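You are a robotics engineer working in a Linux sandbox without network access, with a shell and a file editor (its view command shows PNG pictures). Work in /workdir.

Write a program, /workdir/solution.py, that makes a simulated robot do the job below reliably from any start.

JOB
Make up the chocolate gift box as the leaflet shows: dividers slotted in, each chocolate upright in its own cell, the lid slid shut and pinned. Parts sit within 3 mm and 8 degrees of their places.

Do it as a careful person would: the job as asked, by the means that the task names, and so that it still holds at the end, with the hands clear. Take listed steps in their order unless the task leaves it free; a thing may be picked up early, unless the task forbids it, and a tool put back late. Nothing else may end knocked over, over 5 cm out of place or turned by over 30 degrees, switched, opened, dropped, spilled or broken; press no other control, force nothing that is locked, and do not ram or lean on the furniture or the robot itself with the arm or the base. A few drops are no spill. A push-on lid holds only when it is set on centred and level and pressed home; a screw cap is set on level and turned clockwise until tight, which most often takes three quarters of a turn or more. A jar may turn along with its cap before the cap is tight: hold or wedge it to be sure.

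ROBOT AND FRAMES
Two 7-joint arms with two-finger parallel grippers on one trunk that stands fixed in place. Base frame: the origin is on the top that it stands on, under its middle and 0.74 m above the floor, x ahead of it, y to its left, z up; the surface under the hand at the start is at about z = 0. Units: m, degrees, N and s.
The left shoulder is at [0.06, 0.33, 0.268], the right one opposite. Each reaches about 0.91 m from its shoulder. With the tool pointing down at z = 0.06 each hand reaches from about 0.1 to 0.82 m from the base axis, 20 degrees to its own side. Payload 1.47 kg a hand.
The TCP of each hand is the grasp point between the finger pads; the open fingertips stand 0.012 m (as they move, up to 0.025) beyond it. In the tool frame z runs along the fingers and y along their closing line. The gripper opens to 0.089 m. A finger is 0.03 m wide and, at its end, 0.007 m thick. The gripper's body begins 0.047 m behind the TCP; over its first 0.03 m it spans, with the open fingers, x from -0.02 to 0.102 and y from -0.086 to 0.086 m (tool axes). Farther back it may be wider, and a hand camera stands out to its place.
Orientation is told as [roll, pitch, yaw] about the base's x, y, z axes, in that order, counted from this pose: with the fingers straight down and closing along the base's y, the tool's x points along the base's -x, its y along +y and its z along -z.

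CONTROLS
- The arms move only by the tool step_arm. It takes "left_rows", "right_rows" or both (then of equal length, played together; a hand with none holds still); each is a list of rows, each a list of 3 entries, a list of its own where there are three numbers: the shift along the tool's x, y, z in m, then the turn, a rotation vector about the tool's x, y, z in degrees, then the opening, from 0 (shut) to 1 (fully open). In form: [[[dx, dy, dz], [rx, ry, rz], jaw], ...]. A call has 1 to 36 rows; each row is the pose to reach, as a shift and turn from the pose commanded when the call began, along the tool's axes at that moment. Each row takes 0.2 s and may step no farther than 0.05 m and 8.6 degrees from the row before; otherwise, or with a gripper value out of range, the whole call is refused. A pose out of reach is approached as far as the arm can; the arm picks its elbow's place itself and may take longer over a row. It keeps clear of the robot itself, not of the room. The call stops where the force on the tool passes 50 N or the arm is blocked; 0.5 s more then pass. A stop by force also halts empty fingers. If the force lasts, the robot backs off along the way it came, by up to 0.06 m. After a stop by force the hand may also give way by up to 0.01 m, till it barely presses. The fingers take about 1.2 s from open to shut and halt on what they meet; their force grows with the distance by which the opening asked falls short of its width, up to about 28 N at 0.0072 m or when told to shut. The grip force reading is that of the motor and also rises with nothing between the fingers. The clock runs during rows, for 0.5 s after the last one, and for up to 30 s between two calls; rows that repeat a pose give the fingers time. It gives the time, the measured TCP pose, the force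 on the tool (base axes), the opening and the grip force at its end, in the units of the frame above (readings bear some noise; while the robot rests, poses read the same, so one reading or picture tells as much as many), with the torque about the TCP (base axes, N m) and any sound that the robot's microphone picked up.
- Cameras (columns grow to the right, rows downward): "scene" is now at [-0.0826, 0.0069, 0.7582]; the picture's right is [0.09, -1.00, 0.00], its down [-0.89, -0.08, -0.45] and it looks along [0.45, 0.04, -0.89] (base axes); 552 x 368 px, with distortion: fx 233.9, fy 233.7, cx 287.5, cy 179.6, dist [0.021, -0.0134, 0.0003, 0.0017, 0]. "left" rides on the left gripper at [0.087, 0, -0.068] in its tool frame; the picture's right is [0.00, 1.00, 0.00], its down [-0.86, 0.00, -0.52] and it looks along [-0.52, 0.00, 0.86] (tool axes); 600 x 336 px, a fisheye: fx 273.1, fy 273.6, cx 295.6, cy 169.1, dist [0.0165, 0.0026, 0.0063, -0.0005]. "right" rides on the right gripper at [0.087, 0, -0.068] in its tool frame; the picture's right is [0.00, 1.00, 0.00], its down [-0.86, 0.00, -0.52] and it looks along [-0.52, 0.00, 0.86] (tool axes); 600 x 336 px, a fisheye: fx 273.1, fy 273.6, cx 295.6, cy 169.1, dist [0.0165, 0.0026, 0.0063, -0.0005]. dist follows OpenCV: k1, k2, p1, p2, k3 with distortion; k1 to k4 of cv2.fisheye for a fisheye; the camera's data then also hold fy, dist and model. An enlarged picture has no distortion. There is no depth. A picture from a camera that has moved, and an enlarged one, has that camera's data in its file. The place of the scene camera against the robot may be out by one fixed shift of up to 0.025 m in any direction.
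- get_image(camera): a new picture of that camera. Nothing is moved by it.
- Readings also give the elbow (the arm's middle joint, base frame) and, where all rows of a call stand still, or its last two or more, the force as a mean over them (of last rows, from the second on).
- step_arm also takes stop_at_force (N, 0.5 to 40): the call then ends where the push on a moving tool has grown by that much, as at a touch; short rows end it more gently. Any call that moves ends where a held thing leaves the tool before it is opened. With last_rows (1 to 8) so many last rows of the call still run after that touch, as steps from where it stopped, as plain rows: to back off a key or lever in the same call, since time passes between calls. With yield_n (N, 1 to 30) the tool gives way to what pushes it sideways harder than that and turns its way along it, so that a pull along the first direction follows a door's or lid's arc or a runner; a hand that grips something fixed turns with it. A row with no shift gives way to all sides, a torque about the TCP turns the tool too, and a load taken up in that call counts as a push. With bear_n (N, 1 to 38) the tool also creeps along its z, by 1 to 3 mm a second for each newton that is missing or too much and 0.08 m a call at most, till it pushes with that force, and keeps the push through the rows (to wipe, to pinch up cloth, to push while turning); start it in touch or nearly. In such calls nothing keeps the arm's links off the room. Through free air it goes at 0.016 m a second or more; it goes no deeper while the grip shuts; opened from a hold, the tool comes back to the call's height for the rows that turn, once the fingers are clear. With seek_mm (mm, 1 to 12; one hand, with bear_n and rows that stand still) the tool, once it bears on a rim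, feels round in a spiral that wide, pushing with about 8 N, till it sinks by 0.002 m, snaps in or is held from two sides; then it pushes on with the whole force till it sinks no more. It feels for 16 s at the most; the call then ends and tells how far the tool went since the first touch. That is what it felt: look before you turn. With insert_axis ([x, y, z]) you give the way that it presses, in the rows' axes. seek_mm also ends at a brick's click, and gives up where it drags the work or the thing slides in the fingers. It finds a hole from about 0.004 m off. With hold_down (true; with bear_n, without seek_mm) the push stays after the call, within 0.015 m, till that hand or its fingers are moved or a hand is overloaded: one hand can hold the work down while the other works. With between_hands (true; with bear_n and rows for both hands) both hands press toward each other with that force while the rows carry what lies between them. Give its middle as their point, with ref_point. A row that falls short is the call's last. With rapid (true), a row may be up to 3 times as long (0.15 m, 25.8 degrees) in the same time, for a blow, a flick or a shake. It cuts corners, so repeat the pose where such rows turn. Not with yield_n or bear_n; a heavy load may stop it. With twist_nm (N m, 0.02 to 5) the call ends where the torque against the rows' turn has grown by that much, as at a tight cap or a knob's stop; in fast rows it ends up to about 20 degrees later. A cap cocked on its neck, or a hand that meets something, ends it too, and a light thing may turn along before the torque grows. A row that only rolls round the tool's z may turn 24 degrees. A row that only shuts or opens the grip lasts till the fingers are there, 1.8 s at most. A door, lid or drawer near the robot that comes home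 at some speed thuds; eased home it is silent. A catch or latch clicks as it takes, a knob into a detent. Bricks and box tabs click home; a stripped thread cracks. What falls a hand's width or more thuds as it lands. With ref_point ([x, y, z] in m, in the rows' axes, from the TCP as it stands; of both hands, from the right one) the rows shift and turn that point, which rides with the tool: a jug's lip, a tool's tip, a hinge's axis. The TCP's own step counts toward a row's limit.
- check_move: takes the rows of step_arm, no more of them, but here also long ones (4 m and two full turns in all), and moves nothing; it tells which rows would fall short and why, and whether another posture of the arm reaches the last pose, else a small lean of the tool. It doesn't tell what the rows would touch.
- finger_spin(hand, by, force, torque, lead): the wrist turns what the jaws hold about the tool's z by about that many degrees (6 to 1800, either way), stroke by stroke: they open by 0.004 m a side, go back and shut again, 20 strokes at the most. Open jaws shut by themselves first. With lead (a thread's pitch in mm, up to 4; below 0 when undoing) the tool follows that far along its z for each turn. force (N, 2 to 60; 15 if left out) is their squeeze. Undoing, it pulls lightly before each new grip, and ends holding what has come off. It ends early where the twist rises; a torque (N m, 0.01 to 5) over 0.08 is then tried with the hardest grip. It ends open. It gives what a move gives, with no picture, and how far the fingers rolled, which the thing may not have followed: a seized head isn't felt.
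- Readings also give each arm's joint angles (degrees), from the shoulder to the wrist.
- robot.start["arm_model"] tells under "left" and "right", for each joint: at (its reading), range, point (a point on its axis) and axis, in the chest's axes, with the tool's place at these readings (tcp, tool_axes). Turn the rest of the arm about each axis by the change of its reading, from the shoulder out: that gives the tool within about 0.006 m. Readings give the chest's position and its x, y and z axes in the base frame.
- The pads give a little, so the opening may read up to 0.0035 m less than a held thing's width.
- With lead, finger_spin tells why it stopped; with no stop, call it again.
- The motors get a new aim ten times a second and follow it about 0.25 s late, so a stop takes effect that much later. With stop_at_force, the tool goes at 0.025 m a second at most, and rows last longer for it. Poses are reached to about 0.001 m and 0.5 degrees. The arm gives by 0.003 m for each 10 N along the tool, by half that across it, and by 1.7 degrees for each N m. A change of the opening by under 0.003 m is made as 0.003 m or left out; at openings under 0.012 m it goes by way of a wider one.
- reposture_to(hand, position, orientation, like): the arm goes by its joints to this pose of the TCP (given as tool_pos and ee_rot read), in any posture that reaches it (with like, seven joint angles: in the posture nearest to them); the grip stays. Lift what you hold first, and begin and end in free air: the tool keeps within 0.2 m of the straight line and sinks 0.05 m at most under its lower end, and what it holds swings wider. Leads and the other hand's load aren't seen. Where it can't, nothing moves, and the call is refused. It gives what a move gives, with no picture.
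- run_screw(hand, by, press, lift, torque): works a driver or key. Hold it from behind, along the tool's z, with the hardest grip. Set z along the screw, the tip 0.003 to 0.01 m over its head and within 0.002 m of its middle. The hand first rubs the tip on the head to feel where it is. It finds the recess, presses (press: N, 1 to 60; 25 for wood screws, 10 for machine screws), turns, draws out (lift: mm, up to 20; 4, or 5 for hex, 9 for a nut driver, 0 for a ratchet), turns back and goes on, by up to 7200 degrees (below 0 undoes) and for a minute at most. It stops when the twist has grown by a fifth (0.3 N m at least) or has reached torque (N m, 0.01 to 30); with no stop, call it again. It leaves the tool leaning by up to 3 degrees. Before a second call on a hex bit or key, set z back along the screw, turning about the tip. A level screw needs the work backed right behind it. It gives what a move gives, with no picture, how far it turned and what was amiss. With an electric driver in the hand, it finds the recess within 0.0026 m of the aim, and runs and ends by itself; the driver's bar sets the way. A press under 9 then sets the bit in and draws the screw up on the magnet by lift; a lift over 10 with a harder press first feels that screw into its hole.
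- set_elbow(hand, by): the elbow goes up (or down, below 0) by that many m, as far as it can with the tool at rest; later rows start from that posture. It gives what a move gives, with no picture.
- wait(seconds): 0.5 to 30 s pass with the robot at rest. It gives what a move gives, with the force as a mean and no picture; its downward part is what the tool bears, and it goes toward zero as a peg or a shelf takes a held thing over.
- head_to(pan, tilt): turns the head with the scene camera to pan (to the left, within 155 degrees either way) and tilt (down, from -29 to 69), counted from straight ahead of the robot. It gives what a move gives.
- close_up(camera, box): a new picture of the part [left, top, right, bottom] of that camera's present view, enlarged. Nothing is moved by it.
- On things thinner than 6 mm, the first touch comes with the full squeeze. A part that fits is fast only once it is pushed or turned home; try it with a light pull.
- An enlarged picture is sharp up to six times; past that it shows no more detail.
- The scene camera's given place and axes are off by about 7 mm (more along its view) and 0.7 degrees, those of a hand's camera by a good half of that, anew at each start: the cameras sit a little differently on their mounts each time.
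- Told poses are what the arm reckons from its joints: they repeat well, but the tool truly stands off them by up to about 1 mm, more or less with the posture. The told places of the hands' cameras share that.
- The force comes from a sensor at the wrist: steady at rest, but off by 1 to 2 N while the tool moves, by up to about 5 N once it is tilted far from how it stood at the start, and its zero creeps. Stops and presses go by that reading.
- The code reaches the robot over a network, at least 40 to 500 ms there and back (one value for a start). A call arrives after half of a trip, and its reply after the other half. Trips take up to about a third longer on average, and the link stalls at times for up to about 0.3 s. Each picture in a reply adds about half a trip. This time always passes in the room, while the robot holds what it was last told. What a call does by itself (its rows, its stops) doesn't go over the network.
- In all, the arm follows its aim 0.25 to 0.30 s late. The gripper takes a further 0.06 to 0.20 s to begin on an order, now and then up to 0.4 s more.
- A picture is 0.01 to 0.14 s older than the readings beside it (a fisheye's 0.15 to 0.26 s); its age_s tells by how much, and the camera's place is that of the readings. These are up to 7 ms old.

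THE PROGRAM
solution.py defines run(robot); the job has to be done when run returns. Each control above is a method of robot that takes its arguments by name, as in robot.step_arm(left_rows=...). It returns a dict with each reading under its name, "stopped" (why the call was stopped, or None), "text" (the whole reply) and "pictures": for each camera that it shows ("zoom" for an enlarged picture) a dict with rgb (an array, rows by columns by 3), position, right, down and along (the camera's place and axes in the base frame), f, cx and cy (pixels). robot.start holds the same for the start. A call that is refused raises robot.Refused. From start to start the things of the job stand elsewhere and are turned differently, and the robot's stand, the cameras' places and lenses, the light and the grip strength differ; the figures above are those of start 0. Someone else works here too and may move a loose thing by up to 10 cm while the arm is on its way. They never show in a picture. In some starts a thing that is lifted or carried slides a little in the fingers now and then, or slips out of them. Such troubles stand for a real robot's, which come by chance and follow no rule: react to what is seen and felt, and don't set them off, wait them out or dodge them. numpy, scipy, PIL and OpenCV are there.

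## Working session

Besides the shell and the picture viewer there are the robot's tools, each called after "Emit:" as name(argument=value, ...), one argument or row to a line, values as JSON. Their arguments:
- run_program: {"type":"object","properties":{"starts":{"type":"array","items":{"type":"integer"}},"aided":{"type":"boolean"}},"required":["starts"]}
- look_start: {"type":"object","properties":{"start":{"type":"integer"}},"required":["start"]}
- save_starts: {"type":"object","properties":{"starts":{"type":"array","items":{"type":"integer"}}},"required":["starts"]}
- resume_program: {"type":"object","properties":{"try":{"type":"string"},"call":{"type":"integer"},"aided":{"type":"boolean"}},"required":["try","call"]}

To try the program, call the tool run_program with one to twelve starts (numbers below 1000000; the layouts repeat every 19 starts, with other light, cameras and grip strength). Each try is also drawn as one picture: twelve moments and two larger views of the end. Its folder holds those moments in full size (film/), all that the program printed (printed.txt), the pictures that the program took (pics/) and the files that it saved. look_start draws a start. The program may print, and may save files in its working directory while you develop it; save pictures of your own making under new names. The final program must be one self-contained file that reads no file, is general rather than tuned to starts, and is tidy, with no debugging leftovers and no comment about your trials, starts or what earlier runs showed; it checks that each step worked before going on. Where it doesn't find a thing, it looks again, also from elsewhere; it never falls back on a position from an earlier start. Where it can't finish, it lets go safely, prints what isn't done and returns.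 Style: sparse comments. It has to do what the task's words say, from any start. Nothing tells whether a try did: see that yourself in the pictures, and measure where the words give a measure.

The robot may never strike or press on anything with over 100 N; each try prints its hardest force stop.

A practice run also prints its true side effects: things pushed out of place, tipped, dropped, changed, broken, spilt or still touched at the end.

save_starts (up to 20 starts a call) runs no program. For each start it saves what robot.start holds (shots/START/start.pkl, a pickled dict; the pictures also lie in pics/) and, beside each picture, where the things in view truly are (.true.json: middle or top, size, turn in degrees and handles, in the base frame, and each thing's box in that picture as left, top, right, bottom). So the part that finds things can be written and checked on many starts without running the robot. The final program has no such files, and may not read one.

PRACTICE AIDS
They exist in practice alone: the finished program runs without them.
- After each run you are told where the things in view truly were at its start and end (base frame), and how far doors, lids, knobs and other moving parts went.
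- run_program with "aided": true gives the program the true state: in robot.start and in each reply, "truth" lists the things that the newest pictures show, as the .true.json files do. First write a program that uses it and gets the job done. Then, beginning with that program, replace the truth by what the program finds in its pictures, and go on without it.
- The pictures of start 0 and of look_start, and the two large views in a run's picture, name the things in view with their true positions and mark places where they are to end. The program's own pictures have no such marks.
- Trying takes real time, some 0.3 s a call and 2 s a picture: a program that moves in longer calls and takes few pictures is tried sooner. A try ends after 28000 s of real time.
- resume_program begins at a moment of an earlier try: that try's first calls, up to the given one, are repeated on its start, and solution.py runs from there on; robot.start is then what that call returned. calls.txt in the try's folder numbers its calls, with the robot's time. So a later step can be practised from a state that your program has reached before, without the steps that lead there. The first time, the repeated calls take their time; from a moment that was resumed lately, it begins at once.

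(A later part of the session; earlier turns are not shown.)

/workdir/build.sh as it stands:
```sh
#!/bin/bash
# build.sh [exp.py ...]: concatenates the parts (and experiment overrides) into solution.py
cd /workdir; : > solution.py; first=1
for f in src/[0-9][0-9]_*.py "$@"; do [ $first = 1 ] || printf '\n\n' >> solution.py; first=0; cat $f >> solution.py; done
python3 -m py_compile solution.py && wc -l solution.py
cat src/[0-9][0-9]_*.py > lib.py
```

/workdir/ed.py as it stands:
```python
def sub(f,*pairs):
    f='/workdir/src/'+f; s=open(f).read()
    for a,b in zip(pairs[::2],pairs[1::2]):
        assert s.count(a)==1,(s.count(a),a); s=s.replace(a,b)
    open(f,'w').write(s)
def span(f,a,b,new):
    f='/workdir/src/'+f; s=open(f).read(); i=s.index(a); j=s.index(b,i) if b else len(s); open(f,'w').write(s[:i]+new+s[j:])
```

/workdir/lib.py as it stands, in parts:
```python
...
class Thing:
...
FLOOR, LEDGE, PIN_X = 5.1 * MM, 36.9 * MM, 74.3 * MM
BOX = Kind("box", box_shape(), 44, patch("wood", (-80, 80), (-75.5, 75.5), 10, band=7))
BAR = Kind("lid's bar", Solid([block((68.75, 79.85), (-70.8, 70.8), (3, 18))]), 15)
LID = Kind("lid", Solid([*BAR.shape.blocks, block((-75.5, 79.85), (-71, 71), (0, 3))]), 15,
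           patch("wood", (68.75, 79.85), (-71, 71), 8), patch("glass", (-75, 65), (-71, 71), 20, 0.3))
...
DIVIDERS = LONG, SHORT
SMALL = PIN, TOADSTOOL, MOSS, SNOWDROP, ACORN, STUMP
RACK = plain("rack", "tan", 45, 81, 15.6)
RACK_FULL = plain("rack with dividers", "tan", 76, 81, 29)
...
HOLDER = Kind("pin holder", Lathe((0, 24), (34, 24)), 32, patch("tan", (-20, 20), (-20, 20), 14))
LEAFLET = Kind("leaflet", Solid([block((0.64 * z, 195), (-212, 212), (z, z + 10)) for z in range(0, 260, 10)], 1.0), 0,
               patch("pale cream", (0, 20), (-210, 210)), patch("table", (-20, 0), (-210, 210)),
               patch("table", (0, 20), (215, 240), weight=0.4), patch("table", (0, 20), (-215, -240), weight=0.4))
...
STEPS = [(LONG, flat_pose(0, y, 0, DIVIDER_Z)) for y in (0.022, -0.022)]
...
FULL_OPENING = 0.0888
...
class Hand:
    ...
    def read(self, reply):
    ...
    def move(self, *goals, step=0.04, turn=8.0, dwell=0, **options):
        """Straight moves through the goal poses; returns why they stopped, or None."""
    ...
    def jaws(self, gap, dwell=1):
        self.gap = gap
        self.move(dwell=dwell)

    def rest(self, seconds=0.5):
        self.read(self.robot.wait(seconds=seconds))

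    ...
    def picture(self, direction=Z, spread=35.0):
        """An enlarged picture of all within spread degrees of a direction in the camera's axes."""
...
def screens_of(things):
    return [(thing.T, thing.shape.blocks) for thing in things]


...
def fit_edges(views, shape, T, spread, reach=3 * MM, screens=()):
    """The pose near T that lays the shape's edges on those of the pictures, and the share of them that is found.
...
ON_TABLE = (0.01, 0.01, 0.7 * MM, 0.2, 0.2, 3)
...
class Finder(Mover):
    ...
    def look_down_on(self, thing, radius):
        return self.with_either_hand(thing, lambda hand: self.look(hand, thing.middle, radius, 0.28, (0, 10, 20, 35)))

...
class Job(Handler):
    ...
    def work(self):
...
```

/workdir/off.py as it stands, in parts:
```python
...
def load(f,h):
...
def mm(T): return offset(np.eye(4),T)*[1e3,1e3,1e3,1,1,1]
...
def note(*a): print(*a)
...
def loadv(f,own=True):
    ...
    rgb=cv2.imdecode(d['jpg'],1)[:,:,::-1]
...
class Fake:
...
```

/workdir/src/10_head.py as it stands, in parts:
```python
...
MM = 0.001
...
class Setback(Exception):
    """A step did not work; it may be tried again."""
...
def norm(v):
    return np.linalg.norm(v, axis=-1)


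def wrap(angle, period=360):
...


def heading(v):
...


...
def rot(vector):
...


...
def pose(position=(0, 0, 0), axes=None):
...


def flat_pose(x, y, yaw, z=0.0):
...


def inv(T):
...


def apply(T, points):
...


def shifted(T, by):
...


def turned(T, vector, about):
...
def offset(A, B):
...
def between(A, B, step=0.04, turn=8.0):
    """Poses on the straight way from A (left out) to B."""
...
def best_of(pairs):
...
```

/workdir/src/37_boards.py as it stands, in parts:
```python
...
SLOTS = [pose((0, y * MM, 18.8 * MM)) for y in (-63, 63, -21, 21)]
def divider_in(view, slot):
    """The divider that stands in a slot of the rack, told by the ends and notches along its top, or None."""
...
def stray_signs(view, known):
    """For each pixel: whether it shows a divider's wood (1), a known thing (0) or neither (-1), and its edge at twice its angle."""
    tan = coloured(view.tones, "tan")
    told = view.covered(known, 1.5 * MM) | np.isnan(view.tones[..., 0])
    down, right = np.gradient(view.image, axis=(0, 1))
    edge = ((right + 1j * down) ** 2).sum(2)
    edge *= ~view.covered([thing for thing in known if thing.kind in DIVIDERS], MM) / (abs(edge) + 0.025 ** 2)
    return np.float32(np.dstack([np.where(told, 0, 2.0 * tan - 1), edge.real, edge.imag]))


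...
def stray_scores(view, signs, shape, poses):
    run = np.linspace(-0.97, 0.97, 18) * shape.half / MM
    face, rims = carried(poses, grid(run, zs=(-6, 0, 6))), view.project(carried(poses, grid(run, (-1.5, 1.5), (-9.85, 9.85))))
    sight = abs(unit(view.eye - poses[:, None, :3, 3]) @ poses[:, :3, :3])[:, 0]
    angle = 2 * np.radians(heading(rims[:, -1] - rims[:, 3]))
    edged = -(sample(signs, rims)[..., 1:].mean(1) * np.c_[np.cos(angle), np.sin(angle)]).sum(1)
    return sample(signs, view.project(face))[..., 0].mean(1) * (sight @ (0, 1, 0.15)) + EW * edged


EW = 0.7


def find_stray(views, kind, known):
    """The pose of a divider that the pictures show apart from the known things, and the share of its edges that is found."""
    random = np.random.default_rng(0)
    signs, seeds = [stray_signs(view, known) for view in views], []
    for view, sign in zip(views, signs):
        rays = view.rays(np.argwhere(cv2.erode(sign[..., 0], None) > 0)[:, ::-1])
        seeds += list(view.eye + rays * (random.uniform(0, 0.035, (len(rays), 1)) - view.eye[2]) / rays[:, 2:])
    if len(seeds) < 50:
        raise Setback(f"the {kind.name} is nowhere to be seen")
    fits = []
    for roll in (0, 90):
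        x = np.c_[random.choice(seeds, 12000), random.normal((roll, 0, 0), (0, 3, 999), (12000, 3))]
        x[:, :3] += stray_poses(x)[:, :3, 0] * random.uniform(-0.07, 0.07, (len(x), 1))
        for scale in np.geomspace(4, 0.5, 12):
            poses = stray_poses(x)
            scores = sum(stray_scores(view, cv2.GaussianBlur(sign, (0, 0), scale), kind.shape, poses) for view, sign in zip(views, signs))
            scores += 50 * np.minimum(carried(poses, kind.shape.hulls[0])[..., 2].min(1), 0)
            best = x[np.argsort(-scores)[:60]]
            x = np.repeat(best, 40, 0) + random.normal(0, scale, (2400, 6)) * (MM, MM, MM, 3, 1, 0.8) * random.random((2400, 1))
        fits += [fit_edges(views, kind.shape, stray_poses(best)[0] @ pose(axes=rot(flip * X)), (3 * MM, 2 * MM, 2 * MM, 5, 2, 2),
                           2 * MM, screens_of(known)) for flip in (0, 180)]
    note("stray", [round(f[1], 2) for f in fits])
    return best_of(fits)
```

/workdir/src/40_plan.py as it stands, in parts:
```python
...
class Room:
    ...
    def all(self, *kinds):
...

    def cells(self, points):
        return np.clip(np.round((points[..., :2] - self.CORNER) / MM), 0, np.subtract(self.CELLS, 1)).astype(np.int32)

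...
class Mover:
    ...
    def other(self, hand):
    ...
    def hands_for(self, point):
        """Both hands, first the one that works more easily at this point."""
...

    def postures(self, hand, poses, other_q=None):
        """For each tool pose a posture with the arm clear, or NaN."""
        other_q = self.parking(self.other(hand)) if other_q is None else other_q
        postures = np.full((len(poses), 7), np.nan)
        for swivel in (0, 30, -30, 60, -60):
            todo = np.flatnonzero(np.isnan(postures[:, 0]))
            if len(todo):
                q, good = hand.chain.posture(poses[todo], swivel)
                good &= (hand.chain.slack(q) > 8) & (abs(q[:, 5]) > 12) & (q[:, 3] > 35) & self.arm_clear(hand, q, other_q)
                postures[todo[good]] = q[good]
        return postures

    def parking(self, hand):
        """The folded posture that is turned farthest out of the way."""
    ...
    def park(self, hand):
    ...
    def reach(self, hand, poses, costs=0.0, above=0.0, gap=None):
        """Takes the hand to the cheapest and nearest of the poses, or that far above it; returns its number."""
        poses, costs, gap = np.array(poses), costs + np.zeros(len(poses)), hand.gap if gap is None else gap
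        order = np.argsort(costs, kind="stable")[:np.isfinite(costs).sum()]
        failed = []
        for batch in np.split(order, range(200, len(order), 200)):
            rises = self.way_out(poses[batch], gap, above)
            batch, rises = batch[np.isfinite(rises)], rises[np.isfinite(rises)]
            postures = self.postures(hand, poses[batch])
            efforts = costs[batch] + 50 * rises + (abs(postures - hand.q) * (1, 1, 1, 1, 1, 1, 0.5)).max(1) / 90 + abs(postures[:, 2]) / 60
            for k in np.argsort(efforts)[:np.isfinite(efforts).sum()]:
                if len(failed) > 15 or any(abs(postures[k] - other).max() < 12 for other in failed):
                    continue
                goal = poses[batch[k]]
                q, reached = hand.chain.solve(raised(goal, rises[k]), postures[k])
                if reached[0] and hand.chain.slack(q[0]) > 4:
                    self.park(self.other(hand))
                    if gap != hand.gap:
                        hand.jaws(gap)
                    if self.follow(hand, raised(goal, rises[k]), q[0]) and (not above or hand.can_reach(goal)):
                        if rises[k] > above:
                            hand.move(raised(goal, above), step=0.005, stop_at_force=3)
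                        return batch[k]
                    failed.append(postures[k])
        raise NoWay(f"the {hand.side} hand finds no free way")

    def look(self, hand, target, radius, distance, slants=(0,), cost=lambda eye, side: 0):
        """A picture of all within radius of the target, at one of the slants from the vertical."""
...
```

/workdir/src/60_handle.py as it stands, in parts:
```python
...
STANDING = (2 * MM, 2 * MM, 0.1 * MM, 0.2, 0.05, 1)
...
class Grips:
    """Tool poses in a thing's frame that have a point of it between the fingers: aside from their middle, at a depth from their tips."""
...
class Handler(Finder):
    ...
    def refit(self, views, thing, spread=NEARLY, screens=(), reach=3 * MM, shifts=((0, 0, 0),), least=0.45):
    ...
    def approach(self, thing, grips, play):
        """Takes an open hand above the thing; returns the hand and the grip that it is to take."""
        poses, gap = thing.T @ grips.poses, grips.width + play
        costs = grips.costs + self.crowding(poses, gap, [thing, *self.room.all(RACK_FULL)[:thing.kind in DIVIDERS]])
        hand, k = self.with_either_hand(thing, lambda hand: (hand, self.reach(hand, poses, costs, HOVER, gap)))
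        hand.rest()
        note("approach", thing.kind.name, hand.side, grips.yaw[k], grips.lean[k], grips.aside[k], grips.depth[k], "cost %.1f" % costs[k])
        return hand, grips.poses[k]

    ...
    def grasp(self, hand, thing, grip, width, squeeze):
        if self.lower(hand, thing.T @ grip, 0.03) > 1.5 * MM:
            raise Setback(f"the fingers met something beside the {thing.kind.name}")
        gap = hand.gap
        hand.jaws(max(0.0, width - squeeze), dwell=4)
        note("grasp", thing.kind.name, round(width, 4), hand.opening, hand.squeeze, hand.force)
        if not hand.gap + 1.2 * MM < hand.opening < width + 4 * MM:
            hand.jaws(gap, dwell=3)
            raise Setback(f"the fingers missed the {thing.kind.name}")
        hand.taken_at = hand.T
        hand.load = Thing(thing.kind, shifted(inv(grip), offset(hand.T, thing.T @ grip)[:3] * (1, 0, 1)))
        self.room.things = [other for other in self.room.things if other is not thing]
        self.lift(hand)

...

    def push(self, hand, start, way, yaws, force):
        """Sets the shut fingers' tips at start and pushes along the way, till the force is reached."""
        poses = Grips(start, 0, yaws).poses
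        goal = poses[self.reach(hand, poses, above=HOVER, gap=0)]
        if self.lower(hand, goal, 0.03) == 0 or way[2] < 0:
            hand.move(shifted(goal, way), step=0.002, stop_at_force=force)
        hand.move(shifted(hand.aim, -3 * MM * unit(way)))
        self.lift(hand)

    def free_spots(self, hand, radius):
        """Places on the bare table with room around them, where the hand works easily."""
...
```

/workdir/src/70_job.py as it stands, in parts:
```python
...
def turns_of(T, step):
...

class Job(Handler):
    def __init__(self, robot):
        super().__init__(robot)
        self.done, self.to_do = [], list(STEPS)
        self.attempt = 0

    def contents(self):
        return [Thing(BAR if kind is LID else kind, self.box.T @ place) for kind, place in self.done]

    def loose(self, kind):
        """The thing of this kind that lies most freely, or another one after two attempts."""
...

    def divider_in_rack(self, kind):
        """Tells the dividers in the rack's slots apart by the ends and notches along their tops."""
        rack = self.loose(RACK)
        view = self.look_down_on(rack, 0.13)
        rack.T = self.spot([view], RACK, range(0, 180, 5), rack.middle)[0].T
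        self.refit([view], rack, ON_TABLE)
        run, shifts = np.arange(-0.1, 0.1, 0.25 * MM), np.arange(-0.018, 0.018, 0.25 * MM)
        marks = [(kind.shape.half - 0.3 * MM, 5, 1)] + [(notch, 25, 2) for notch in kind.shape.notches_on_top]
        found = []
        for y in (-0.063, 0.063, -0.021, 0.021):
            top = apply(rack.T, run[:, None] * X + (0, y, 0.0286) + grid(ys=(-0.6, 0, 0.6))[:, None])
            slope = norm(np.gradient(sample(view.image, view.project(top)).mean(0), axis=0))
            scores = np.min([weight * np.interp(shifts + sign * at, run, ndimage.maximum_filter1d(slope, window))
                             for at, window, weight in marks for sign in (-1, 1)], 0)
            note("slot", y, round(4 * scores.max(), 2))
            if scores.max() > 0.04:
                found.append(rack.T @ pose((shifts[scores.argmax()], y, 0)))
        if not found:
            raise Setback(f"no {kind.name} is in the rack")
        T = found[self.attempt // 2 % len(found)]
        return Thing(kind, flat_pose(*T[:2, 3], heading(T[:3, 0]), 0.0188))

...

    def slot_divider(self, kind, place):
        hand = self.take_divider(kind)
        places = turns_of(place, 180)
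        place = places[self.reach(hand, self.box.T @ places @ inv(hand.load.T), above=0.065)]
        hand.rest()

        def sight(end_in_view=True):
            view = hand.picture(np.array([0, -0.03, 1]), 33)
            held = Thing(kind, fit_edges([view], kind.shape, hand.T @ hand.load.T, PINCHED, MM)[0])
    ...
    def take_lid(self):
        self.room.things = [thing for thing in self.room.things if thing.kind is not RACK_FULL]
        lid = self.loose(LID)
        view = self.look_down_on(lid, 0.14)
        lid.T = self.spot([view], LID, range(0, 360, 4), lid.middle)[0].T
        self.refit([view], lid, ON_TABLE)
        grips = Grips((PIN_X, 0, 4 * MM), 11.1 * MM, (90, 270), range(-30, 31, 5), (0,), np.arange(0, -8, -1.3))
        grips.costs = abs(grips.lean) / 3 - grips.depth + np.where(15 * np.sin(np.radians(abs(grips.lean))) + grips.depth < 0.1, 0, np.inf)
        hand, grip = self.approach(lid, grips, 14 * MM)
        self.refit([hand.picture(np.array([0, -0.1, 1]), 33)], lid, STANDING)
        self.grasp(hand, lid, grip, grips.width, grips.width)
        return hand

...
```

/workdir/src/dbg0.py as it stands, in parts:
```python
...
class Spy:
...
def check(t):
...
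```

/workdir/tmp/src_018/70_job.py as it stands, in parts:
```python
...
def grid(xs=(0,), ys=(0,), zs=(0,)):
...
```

View /workdir/tmp/m.png

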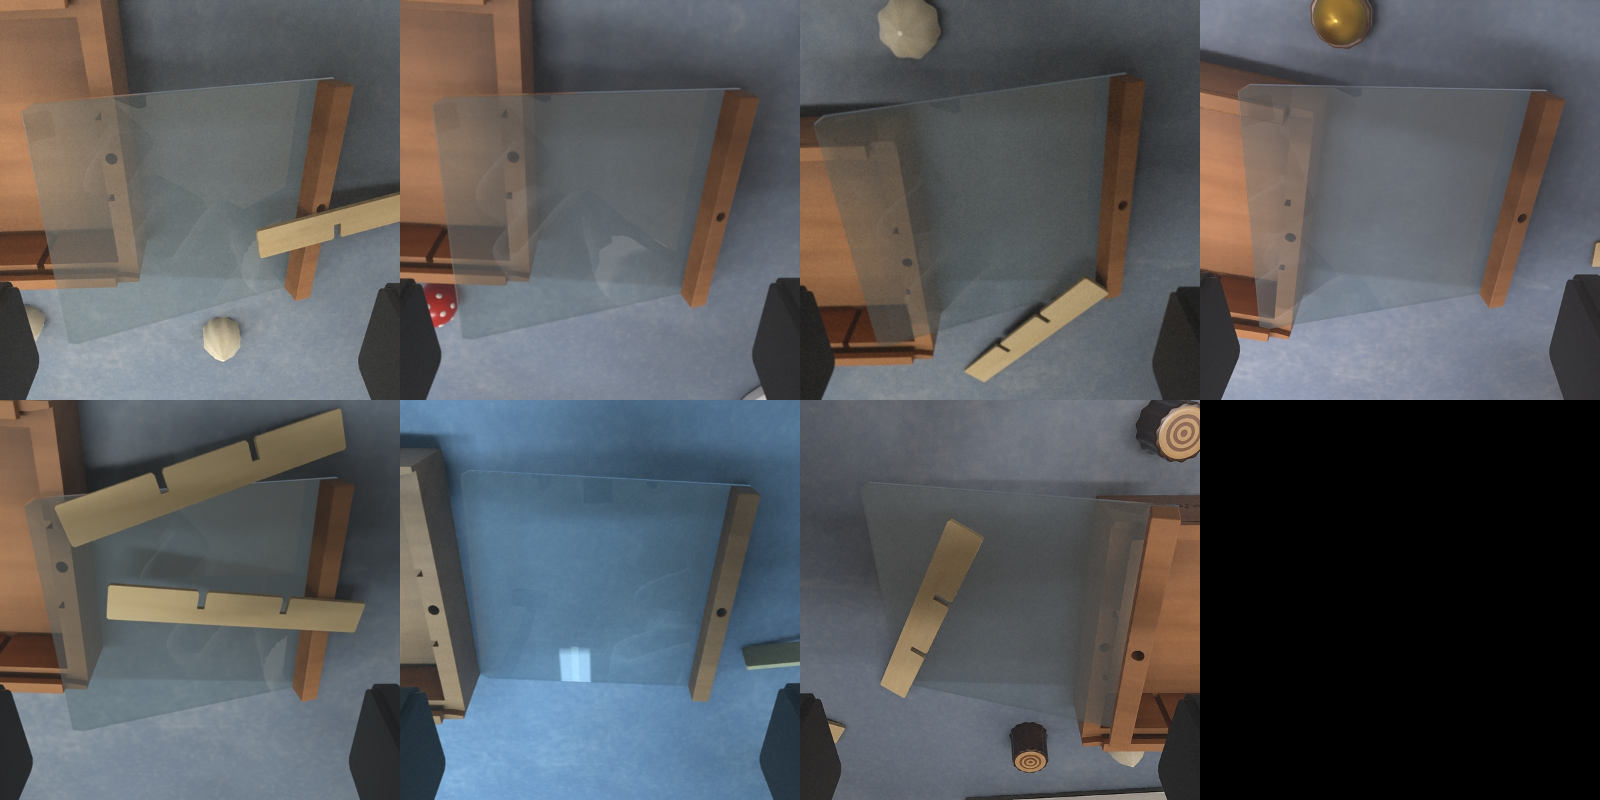

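```bash
cd /workdir && cat > tmp/e.py <<'E'
from ed import *
sub('37_boards.py',
"""    return np.float32(np.dstack([np.where(told, 0, 2.0 * tan - 1), edge.real, edge.imag]))
""","""    signs = np.float32(np.dstack([np.where(told, 0, 2.0 * tan - 1), edge.real, edge.imag]))
    signs[[0, -1]] = signs[:, [0, -1]] = 0
    return signs
""",
""" + EW * edged


EW = 0.7
""",""" + 0.7 * edged
""",
"""    note("stray", [round(f[1], 2) for f in fits])
    return best_of(fits)
""","""    note("stray", [round(f[1], 2) for f in fits])
    # Notches show poorly on one that stands, but it hardly ever lands upside down.
    return max(fits, key=lambda fit: fit[1] - 0.1 * (fit[0][2, 2] < -0.9))


def roll_of(T):
    return math.degrees(math.atan2(T[2, 1], T[2, 2]))
""")
sub('40_plan.py',
"""    def postures(self, hand, poses, other_q=None):
        \"\"\"For each tool pose a posture with the arm clear, or NaN.\"\"\"
        other_q = self.parking(self.other(hand)) if other_q is None else other_q
""","""    def postures(self, hand, poses, other_q=None):
        \"\"\"For each tool pose a posture with the arm clear, or NaN.\"\"\"
        other_q = self.parking(self.other(hand)) if other_q is None else other_q
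""",
"""        failed = []
""","""        other, failed = self.other(hand), []
""",
"postures = self.postures(hand, poses[batch])","postures = self.postures(hand, poses[batch], other.q if other.load else None)",
"""                    self.park(self.other(hand))
""","""                    if not other.load:
                        self.park(other)
""")
sub('60_handle.py',
"[thing, *self.room.all(RACK_FULL)[:thing.kind in DIVIDERS]]","[thing]",
"""    def push(self, hand""","""    def hand_over(self, giver, grip):
        \"\"\"Passes a divider to the other hand, which takes it by this grip; returns that hand.\"\"\"
        taker, kind = self.other(giver), giver.load.kind
        spot = self.free_spots(taker, 0.075)[0]
        places = np.array([pose(point, rot(yaw * Z) @ rot(roll * X)) for point in grid((300, 360), (-150, 0, 150), (170, 220))
                           for yaw in range(0, 360, 20) for roll in range(0, 360, 45)])
        gives, takes = places @ inv(giver.load.T), places @ grip
        costs = -5 * norm(places[:, :2, 3] - self.box.T[:2, 3])
        for hand, poses in ((giver, gives), (taker, takes)):
            inward = -poses[:, 1, 2] * np.sign(hand.chain.shoulder[1])
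            costs += np.where((inward > 0.5) & (poses[:, 2, 2] < 0.1), -10 * inward, np.inf)
            costs[np.isfinite(costs)] += np.nan_to_num(abs(self.postures(hand, poses[np.isfinite(costs)])[:, 2]) / 30, nan=np.inf)
        self.reach(giver, gives, costs)
        goal, back = giver.T @ giver.load.T @ grip, pose(-0.13 * Z)
        goal = min(turns_of(goal, 180), key=lambda T: -T[:3, 0] @ grip[:3, 0] * 0 + norm(offset(T, goal)[3:]))
        self.reach(taker, [goal @ back], gap=0.025)
        try:
            if taker.move(goal, step=0.005, stop_at_force=5):
                raise Setback("the hands cannot come together")
            taker.jaws(0, dwell=4)
            note("handover", taker.opening, taker.force, giver.opening, giver.force, mm(goal))
            if taker.opening < 1.2 * MM:
                raise Setback(f"the {taker.side} hand missed the {kind.name}")
            giver.load, taker.load = None, Thing(kind, inv(grip))
            taker.taken_at = flat_pose(*spot[:2], heading(spot - taker.chain.shoulder) + 90, 9 * MM) @ grip
            giver.jaws(0.04, dwell=3)
            giver.move(giver.aim @ back, step=0.02)
        finally:
            taker.move(goal @ back, step=0.02)
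        return taker

    def push(self, hand""")
sub('60_handle.py',"        goal = min(turns_of(goal, 180), key=lambda T: -T[:3, 0] @ grip[:3, 0] * 0 + norm(offset(T, goal)[3:]))\n","")
span('70_job.py',"    def divider_in_rack","    def slot_divider",'''    def read_rack(self):
        """Notes which dividers stand in the rack's slots; returns the picture of it."""
        rack = self.loose(RACK)
        view = self.look_down_on(rack, 0.13)
        rack.T = self.spot([view], RACK, range(0, 180, 5), rack.middle)[0].T
        self.refit([view], rack, ON_TABLE)
        self.room.forget(self.room.all(RACK_FULL, *DIVIDERS))
        self.room.things += filter(None, (divider_in(view, rack.T @ slot) for slot in SLOTS))
        note("slot ", [t.kind.name for t in self.room.all(*DIVIDERS)])
        return view

    def fallen_divider(self, kind, rack_view):
        """Finds a divider that is neither in the rack nor in its place."""
        room, hand, rack = self.room, rack_view.hand, self.loose(RACK)
        known = room.all(BOX, RACK, HOLDER, LEAFLET, *DIVIDERS) + [Thing(BAR, lid.T) for lid in room.all(LID)] + self.contents()

        def from_beside(T, radius, distance, turn):
            return self.look(hand, T[:3, 3], radius, distance, (30, 20), lambda _, side: abs(wrap(side - heading(T[:3, 0]) - turn)) / 15)

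        T, _ = find_stray([*self.views, rack_view, from_beside(rack.T, 0.2, 0.32, 90 * (-1) ** self.attempt)], kind, known)
        hand = self.hands_for(T[:3, 3])[0]
        views = [self.look(hand, T[:3, 3], 0.12, 0.25, (0, 10)), *(from_beside(T, 0.12, 0.25, turn) for turn in (90, -90))]
        T, share = find_stray(views, kind, known)
        note("FALLEN", mm(T)[:3], "roll %.0f share %.2f" % (roll_of(T), share))
        if share < 0.55:
            raise Setback(f"the {kind.name} is nowhere to be seen")
        # The fingers will set a slight roll right; and the survey may have taken bits of it for small things.
        divider = Thing(kind, T @ pose(axes=rot(-np.clip(wrap(roll_of(T), 90), -15, 15) * X)))
        room.forget(thing for thing in room.all(*SMALL) if norm((apply(T, grid(range(-65, 66, 5))) - thing.middle)[:, :2]).min() < 15 * MM)
        room.things.append(divider)
        check(divider)
        return divider

    def take_fallen(self, divider):
        upright = abs(roll_of(divider.T)) < 45
        grips = MIDDLE_GRIPS if upright else end_grips(divider)
        on_faces = grips.width < 5 * MM
        hand, grip = self.approach(divider, grips, (14 if on_faces else 7) * MM)
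        self.grasp(hand, divider, grip if on_faces else grip @ pose(MM * Z), grips.width, 4.5 * MM)
        return hand if upright else self.hand_over(hand, MIDDLE_GRIPS.poses[MIDDLE_GRIPS.costs.argmin()])

    def take_divider(self, kind):
        view = self.read_rack()
        if len(self.room.all(kind)) < sum(step[0] is kind for step in self.to_do) and (self.attempt < 3 or not self.room.all(kind)):
            return self.take_fallen(self.fallen_divider(kind, view))
        divider = self.room.all(kind)[self.attempt // 2 % len(self.room.all(kind))]
        hand, grip = self.approach(divider, MIDDLE_GRIPS, 17 * MM)
        view = hand.picture(np.array([0, -0.2, 1]), 25)
        self.refit([view], divider, STANDING, screens_of(self.room.all(RACK)), 1.5 * MM, grid(range(-2, 3)))
        self.grasp(hand, divider, grip, MIDDLE_GRIPS.width, MIDDLE_GRIPS.width)
        return hand

''')
sub('70_job.py',
"""class Job(Handler):""",'''MIDDLE_GRIPS = Grips((0, 0, 0), 3 * MM, (0, 180), range(-30, 31, 10), (0,), (1.3, 0, -2, -4, -6))
MIDDLE_GRIPS.costs = abs(MIDDLE_GRIPS.lean) / 3 - MIDDLE_GRIPS.depth


def end_grips(divider):
    """Grips from above near the ends of a divider that lies flat or stands upside down."""
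    roll = 90 * round(roll_of(divider.T) / 90)
    grips = Grips((0, 0, 0), (19.7 if roll % 180 else 3) * MM, (0, 180), (0,), np.outer((-1, 1), (48, 57, 65, 73)).ravel(), (1.5, 0.4, -0.5, -1.3))
    grips.poses = pose(axes=rot(-roll * X)) @ grips.poses
    grips.costs = abs(abs(grips.aside) - 57) / 8 - grips.depth
    return grips


class Job(Handler):''',
"""        self.room.things = [thing for thing in self.room.things if thing.kind is not RACK_FULL]
""","""        self.room.forget(self.room.all(RACK_FULL))
""",
"""        self.refit([view], lid, ON_TABLE)
""","""        along = heading(lid.T[:3, 1])
        views = [view, self.look(view.hand, lid.middle, 0.12, 0.25, (30, 20), lambda _, side: abs(wrap(side - along, 180)) / 15)]
        # One that has been dropped may lean on something.
        lid.T, _ = best_of(fit_edges(views, LID.shape, lid.T @ turned(np.eye(4), pitch * Y, (PIN_X, 0, 0.015)), (3 * MM, 3 * MM, 3 * MM, 1, 3, 2))
                           for pitch in range(-8, 33, 4))
        note("LID", mm(lid.T), round(_, 2))
        if lid.tilt < 1.5:
            lid.T = flat_pose(*lid.T[:2, 3], heading(lid.T[:3, 0]))
        self.refit(views, lid, ON_TABLE)
        check(lid)
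""")
sub('40_plan.py',"""    def cells(self""","""    def forget(self, things):
        gone = list(things)
        self.things = [thing for thing in self.things if thing not in gone]

    def cells(self""")
sub('60_handle.py',"self.room.things = [other for other in self.room.things if other is not thing]","self.room.forget([thing])")
E
python3 tmp/e.py && ./build.sh && cat > tmp/lid.py <<'E'
from off import *
K={k.name:k for k in vars(lib).values() if isinstance(k,Kind)}
j=Job(Fake(0))
for f in sorted(glob.glob('runs/022_*/drop*.pkl')):
    t,n,th=pickle.load(open(f,'rb')); N=[]
    if 'lid' not in t['name']: continue
    vs=[loadv(f'{f[:-11]}v{k:03d}.pkl') for k in n[5:]]
    T=j.spot(vs[:1],LID,range(0,360,4),np.array(t['centre']))[0].T
    for o in (1,2):
        fits=[fit_edges([vs[0],vs[o]], LID.shape, T @ turned(np.eye(4), pitch * Y, (PIN_X, 0, 0.015)), (3 * MM, 3 * MM, 3 * MM, 1, 3, 2)) for pitch in range(-8, 33, 4)]
        L=Thing(LID,best_of(fits)[0])
        print(f[14:-12],(t['centre']-L.middle)*1e3,t['tilt'],round(L.tilt,1),np.array([f[1] for f in fits]))
E
python3 tmp/lid.py
```

```text
1980 solution.py
0 [ 0.49 -1.06 -0.07] 22 21.6 [0.15 0.16 0.14 0.71 0.8  0.79 0.79 0.79 0.78 0.79 0.79]
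0 [ 0.47 -1.04 -0.27] 22 21.6 [0.11 0.13 0.14 0.22 0.21 0.32 0.32 0.52 0.78 0.78 0.59]
1 [ 0.2  -0.19  0.33] 21 20.3 [0.15 0.15 0.13 0.83 0.84 0.82 0.82 0.83 0.82 0.82 0.82]
1 [ 0.07  0.28 -0.21] 21 20.8 [0.17 0.19 0.19 0.2  0.5  0.51 0.5  0.76 0.76 0.76 0.79]
12 [-0.35 -0.22  0.57] 20 19.3 [0.3  0.29 0.25 0.27 0.44 0.63 0.75 0.75 0.75 0.76 0.38]
12 [-0.47 -0.06  0.21] 20 19.5 [0.27 0.26 0.33 0.33 0.38 0.51 0.74 0.75 0.74 0.53 0.41]
16 [0.62 0.09 0.23] 20 19.6 [0.14 0.17 0.15 0.79 0.73 0.8  0.91 0.9  0.9  0.9  0.9 ]
16 [0.51 0.06 0.62] 20 19.5 [0.17 0.21 0.29 0.26 0.83 0.86 0.87 0.87 0.87 0.87 0.34]
3 [-0.58  0.2  -0.11] 17 16.7 [0.28 0.26 0.35 0.51 0.52 0.73 0.73 0.74 0.74 0.74 0.74]
3 [-0.47  0.04  0.11] 17 16.3 [0.24 0.28 0.25 0.37 0.53 0.59 0.78 0.77 0.77 0.76 0.56]
7 [-0.33 -1.2  -0.01] 0 0.5 [0.92 0.92 0.91 0.82 0.69 0.57 0.38 0.32 0.25 0.24 0.24]
7 [-0.36 -0.93  0.21] 0 0.1 [0.87 0.88 0.87 0.61 0.64 0.52 0.39 0.39 0.4  0.22 0.2 ]
9 [ -7.54 -48.19 -14.16] 17 33.4 [0.09 0.08 0.08 0.11 0.11 0.11 0.08 0.1  0.1  0.08 0.12]
9 [ -8.09 -47.58 -14.69] 17 34.1 [0.11 0.1  0.09 0.1  0.09 0.1  0.1  0.11 0.09 0.11 0.12]
```

```bash
cd /workdir && cat > src/e12.py <<'E'
import os, traceback
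def drop(hand, goal, dist):
    path = between(hand.aim, goal, 0.035)
    k = int(dist / norm((path[1] - path[0])[:3, 3]))
    rows = hand.rows(path[:k + 3]); 
    for r in list(rows.values())[0][min(k, len(path) - 1):]: r[2] = 0.3
    hand.load = None; hand.gap = 0.3 * FULL_OPENING
    hand.read(hand.robot.step_arm(**rows)); hand.aim = hand.T; hand.jaws(0.03); hand.rest(1.5)
    raise Setback('DROPPED')
def run(robot):
    rng = np.random.default_rng(int(robot.start['left_tool_pos'][0] * 1e4))
    STEPS[:] = STEPS[:4] + STEPS[13:]; Job.look_twice = lambda s: None
    job = Job(Spy(robot))
    def dropping(take):
        def f(s, *a):
            hand = take(s, *a); kind, place = s.to_do[0]
            if s.attempt: return hand
            if kind is LID: drop(hand, shifted(job.box.T @ place @ inv(hand.load.T), 0.03 * Z + job.box.T[:3, 0] * rng.uniform(0.13, 0.16) + X * rng.uniform(-.015, .015)), 1)
            goal = min(job.box.T @ turns_of(place, 180) @ inv(hand.load.T), key=lambda T: norm(offset(T, hand.T)[3:]))
            drop(hand, shifted(goal, 0.065 * Z), rng.choice([0, 0.04, 0.08, 0.12, 0.2, 0.3]))
        return f
    Job.take_divider = dropping(Job.take_divider); Job.take_lid = dropping(Job.take_lid)
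    try: job.work()
    except Exception: note('CRASH', traceback.format_exc())
    note('end', 'NOT DONE' if job.to_do else 'done', len(job.done))
E
./build.sh src/dbg0.py src/e12.py
```

```text
2048 solution.py
```

Emit:
run_program(
  starts=[0,4,7,12],
  aided=true,
)

```text
start 0: the program ran to its end; ended at 1115 s after 585 calls; force stops 0; side effects: none; picture: runs/023_start0/film.png
truly, at the start (base frame, m): wooden chocolate box middle [0.369, 0.066, 0.023], turned -88.0 degrees; long divider middle [0.277, -0.309, 0.019], turned -112.0 degrees; long divider middle [0.315, -0.325, 0.019], turned -112.0 degrees; short divider middle [0.354, -0.341, 0.019], turned -112.0 degrees; short divider middle [0.393, -0.357, 0.019], turned -112.0 degrees; moss chocolate middle [0.476, 0.228, 0.013], turned -78.0 degrees; toadstool chocolate middle [0.429, 0.286, 0.026], turned -76.0 degrees; stump chocolate middle [0.292, 0.454, 0.012], turned 117.0 degrees; snowdrop chocolate middle [0.225, 0.079, 0.014], turned -142.0 degrees; acorn chocolate middle [0.408, 0.434, 0.015], turned 129.0 degrees; moss chocolate middle [0.368, 0.498, 0.013], turned -100.0 degrees; toadstool chocolate middle [0.257, 0.186, 0.014], turned -157.0 degrees; stump chocolate middle [0.185, 0.134, 0.012], turned -9.0 degrees; snowdrop chocolate middle [0.212, -0.068, 0.014], turned 24.0 degrees; sliding lid middle [0.338, -0.13, 0.009], turned -96.0 degrees; toadstool lock pin middle [0.114, 0.201, 0.006], turned 9.0 degrees
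truly, at the end (base frame, m): wooden chocolate box middle [0.366, 0.074, 0.023], turned -90.0 degrees; long divider middle [0.388, 0.074, 0.015], turned -90.0 degrees; long divider middle [0.344, 0.074, 0.015], turned -90.0 degrees; short divider middle [0.366, 0.05, 0.015], turned 0.0 degrees; short divider middle [0.366, 0.098, 0.015], turned 180.0 degrees; moss chocolate middle [0.476, 0.228, 0.013], turned -78.0 degrees; toadstool chocolate middle [0.429, 0.286, 0.026], turned -76.0 degrees; stump chocolate middle [0.292, 0.454, 0.012], turned 117.0 degrees; snowdrop chocolate middle [0.225, 0.079, 0.014], turned -142.0 degrees; acorn chocolate middle [0.408, 0.434, 0.015], turned 129.0 degrees; moss chocolate middle [0.368, 0.498, 0.013], turned -100.0 degrees; toadstool chocolate middle [0.257, 0.186, 0.014], turned -157.0 degrees; stump chocolate middle [0.185, 0.134, 0.012], turned -9.0 degrees; snowdrop chocolate middle [0.212, -0.068, 0.014], turned 24.0 degrees; sliding lid middle [0.366, 0.072, 0.046], turned -90.0 degrees; toadstool lock pin middle [0.107, 0.123, 0.009], turned -20.0 degrees

start 4: the program ran to its end; ended at 1024 s after 454 calls; force stops 0; side effects: none; picture: runs/023_start4/film.png
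truly, at the start (base frame, m): wooden chocolate box middle [0.185, -0.104, 0.023], turned -88.0 degrees; long divider middle [0.116, -0.513, 0.019], turned -103.0 degrees; long divider middle [0.157, -0.522, 0.019], turned -103.0 degrees; short divider middle [0.198, -0.532, 0.019], turned -103.0 degrees; short divider middle [0.239, -0.541, 0.019], turned -103.0 degrees; moss chocolate middle [0.257, 0.198, 0.013], turned 136.0 degrees; toadstool chocolate middle [0.06, -0.08, 0.014], turned -132.0 degrees; stump chocolate middle [0.305, -0.023, 0.012], turned -11.0 degrees; snowdrop chocolate middle [0.32, 0.05, 0.011], turned -46.0 degrees; acorn chocolate middle [0.077, 0.046, 0.013], turned -85.0 degrees; moss chocolate middle [0.206, 0.153, 0.025], turned 111.0 degrees; toadstool chocolate middle [0.082, 0.095, 0.013], turned -83.0 degrees; stump chocolate middle [0.116, 0.237, 0.012], turned 151.0 degrees; snowdrop chocolate middle [0.068, -0.204, 0.014], turned 30.0 degrees; sliding lid middle [0.228, -0.306, 0.009], turned -89.0 degrees; toadstool lock pin middle [0.016, 0.189, 0.006], turned -143.0 degrees
truly, at the end (base frame, m): wooden chocolate box middle [0.185, -0.104, 0.023], turned -88.0 degrees; long divider middle [0.105, -0.447, 0.002], turned -113.0 degrees; long divider middle [0.208, -0.103, 0.015], turned -88.0 degrees; short divider middle [0.198, -0.532, 0.019], turned -103.0 degrees; short divider middle [0.239, -0.541, 0.019], turned -103.0 degrees; moss chocolate middle [0.257, 0.198, 0.013], turned 136.0 degrees; toadstool chocolate middle [0.06, -0.08, 0.014], turned -132.0 degrees; stump chocolate middle [0.305, -0.023, 0.012], turned -11.0 degrees; snowdrop chocolate middle [0.32, 0.05, 0.011], turned -46.0 degrees; acorn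 chocolate middle [0.077, 0.046, 0.013], turned -85.0 degrees; moss chocolate middle [0.206, 0.153, 0.025], turned 111.0 degrees; toadstool chocolate middle [0.082, 0.095, 0.013], turned -83.0 degrees; stump chocolate middle [0.116, 0.237, 0.012], turned 151.0 degrees; snowdrop chocolate middle [0.068, -0.204, 0.014], turned 30.0 degrees; sliding lid middle [0.228, -0.306, 0.009], turned -89.0 degrees; toadstool lock pin middle [0.016, 0.189, 0.006], turned -143.0 degrees

start 7: the program ran to its end; ended at 1198 s after 606 calls; force stops 0; side effects: none; picture: runs/023_start7/film.png
truly, at the start (base frame, m): wooden chocolate box middle [0.368, -0.041, 0.023], turned -91.0 degrees; long divider middle [0.313, -0.453, 0.019], turned -79.0 degrees; long divider middle [0.354, -0.445, 0.019], turned -79.0 degrees; short divider middle [0.395, -0.437, 0.019], turned -79.0 degrees; short divider middle [0.437, -0.429, 0.019], turned -79.0 degrees; moss chocolate middle [0.24, 0.119, 0.013], turned 167.0 degrees; toadstool chocolate middle [0.463, 0.243, 0.014], turned -46.0 degrees; stump chocolate middle [0.199, 0.276, 0.012], turned 124.0 degrees; snowdrop chocolate middle [0.425, 0.292, 0.014], turned -7.0 degrees; acorn chocolate middle [0.218, 0.025, 0.015], turned 149.0 degrees; moss chocolate middle [0.445, 0.346, 0.013], turned -162.0 degrees; toadstool chocolate middle [0.384, 0.397, 0.014], turned 41.0 degrees; stump chocolate middle [0.253, 0.361, 0.012], turned -110.0 degrees; snowdrop chocolate middle [0.47, 0.075, 0.014], turned 155.0 degrees; sliding lid middle [0.394, -0.241, 0.009], turned -68.0 degrees; toadstool lock pin middle [0.357, 0.3, 0.006], turned 76.0 degrees
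truly, at the end (base frame, m): wooden chocolate box middle [0.369, -0.038, 0.023], turned -91.0 degrees; long divider middle [0.391, -0.039, 0.015], turned -91.0 degrees; long divider middle [0.347, -0.038, 0.015], turned -91.0 degrees; short divider middle [0.369, -0.062, 0.015], turned 179.0 degrees; short divider middle [0.369, -0.015, 0.015], turned 179.0 degrees; moss chocolate middle [0.24, 0.119, 0.013], turned 167.0 degrees; toadstool chocolate middle [0.463, 0.243, 0.014], turned -46.0 degrees; stump chocolate middle [0.199, 0.276, 0.012], turned 124.0 degrees; snowdrop chocolate middle [0.425, 0.292, 0.014], turned -7.0 degrees; acorn chocolate middle [0.218, 0.025, 0.015], turned 149.0 degrees; moss chocolate middle [0.445, 0.346, 0.013], turned -162.0 degrees; toadstool chocolate middle [0.384, 0.397, 0.014], turned 41.0 degrees; stump chocolate middle [0.253, 0.361, 0.012], turned -110.0 degrees; snowdrop chocolate middle [0.47, 0.075, 0.014], turned 155.0 degrees; sliding lid middle [0.369, -0.041, 0.046], turned -92.0 degrees; toadstool lock pin middle [0.367, -0.113, 0.051], turned -119.0 degrees

start 12: the program ran to its end; ended at 1310 s after 585 calls; force stops 0; side effects: none; picture: runs/023_start12/film.png
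truly, at the start (base frame, m): wooden chocolate box middle [0.354, -0.027, 0.023], turned -88.0 degrees; long divider middle [0.186, -0.402, 0.019], turned -82.0 degrees; long divider middle [0.228, -0.396, 0.019], turned -82.0 degrees; short divider middle [0.269, -0.391, 0.019], turned -82.0 degrees; short divider middle [0.311, -0.385, 0.019], turned -82.0 degrees; moss chocolate middle [0.282, 0.355, 0.013], turned -87.0 degrees; toadstool chocolate middle [0.296, 0.187, 0.026], turned -1.0 degrees; stump chocolate middle [0.384, 0.103, 0.024], turned -117.0 degrees; snowdrop chocolate middle [0.478, -0.111, 0.014], turned -161.0 degrees; acorn chocolate middle [0.476, 0.266, 0.015], turned 175.0 degrees; moss chocolate middle [0.238, 0.001, 0.013], turned -61.0 degrees; toadstool chocolate middle [0.359, 0.268, 0.026], turned -96.0 degrees; stump chocolate middle [0.237, 0.198, 0.012], turned 105.0 degrees; snowdrop chocolate middle [0.458, 0.178, 0.014], turned 91.0 degrees; sliding lid middle [0.346, -0.209, 0.009], turned -93.0 degrees; toadstool lock pin middle [0.435, 0.343, 0.006], turned -38.0 degrees
truly, at the end (base frame, m): wooden chocolate box middle [0.354, -0.026, 0.023], turned -88.0 degrees; long divider middle [0.376, -0.025, 0.015], turned 92.0 degrees; long divider middle [0.332, -0.026, 0.015], turned -89.0 degrees; short divider middle [0.355, -0.049, 0.015], turned 2.0 degrees; short divider middle [0.354, -0.003, 0.015], turned 2.0 degrees; moss chocolate middle [0.282, 0.355, 0.013], turned -87.0 degrees; toadstool chocolate middle [0.296, 0.187, 0.026], turned -1.0 degrees; stump chocolate middle [0.384, 0.103, 0.024], turned -117.0 degrees; snowdrop chocolate middle [0.478, -0.111, 0.014], turned -161.0 degrees; acorn chocolate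 middle [0.476, 0.266, 0.015], turned 175.0 degrees; moss chocolate middle [0.238, 0.001, 0.013], turned -61.0 degrees; toadstool chocolate middle [0.359, 0.268, 0.026], turned -96.0 degrees; stump chocolate middle [0.237, 0.198, 0.012], turned 105.0 degrees; snowdrop chocolate middle [0.458, 0.178, 0.014], turned 91.0 degrees; sliding lid middle [0.355, -0.028, 0.046], turned -88.0 degrees; toadstool lock pin middle [0.357, -0.1, 0.051], turned 162.0 degrees
```

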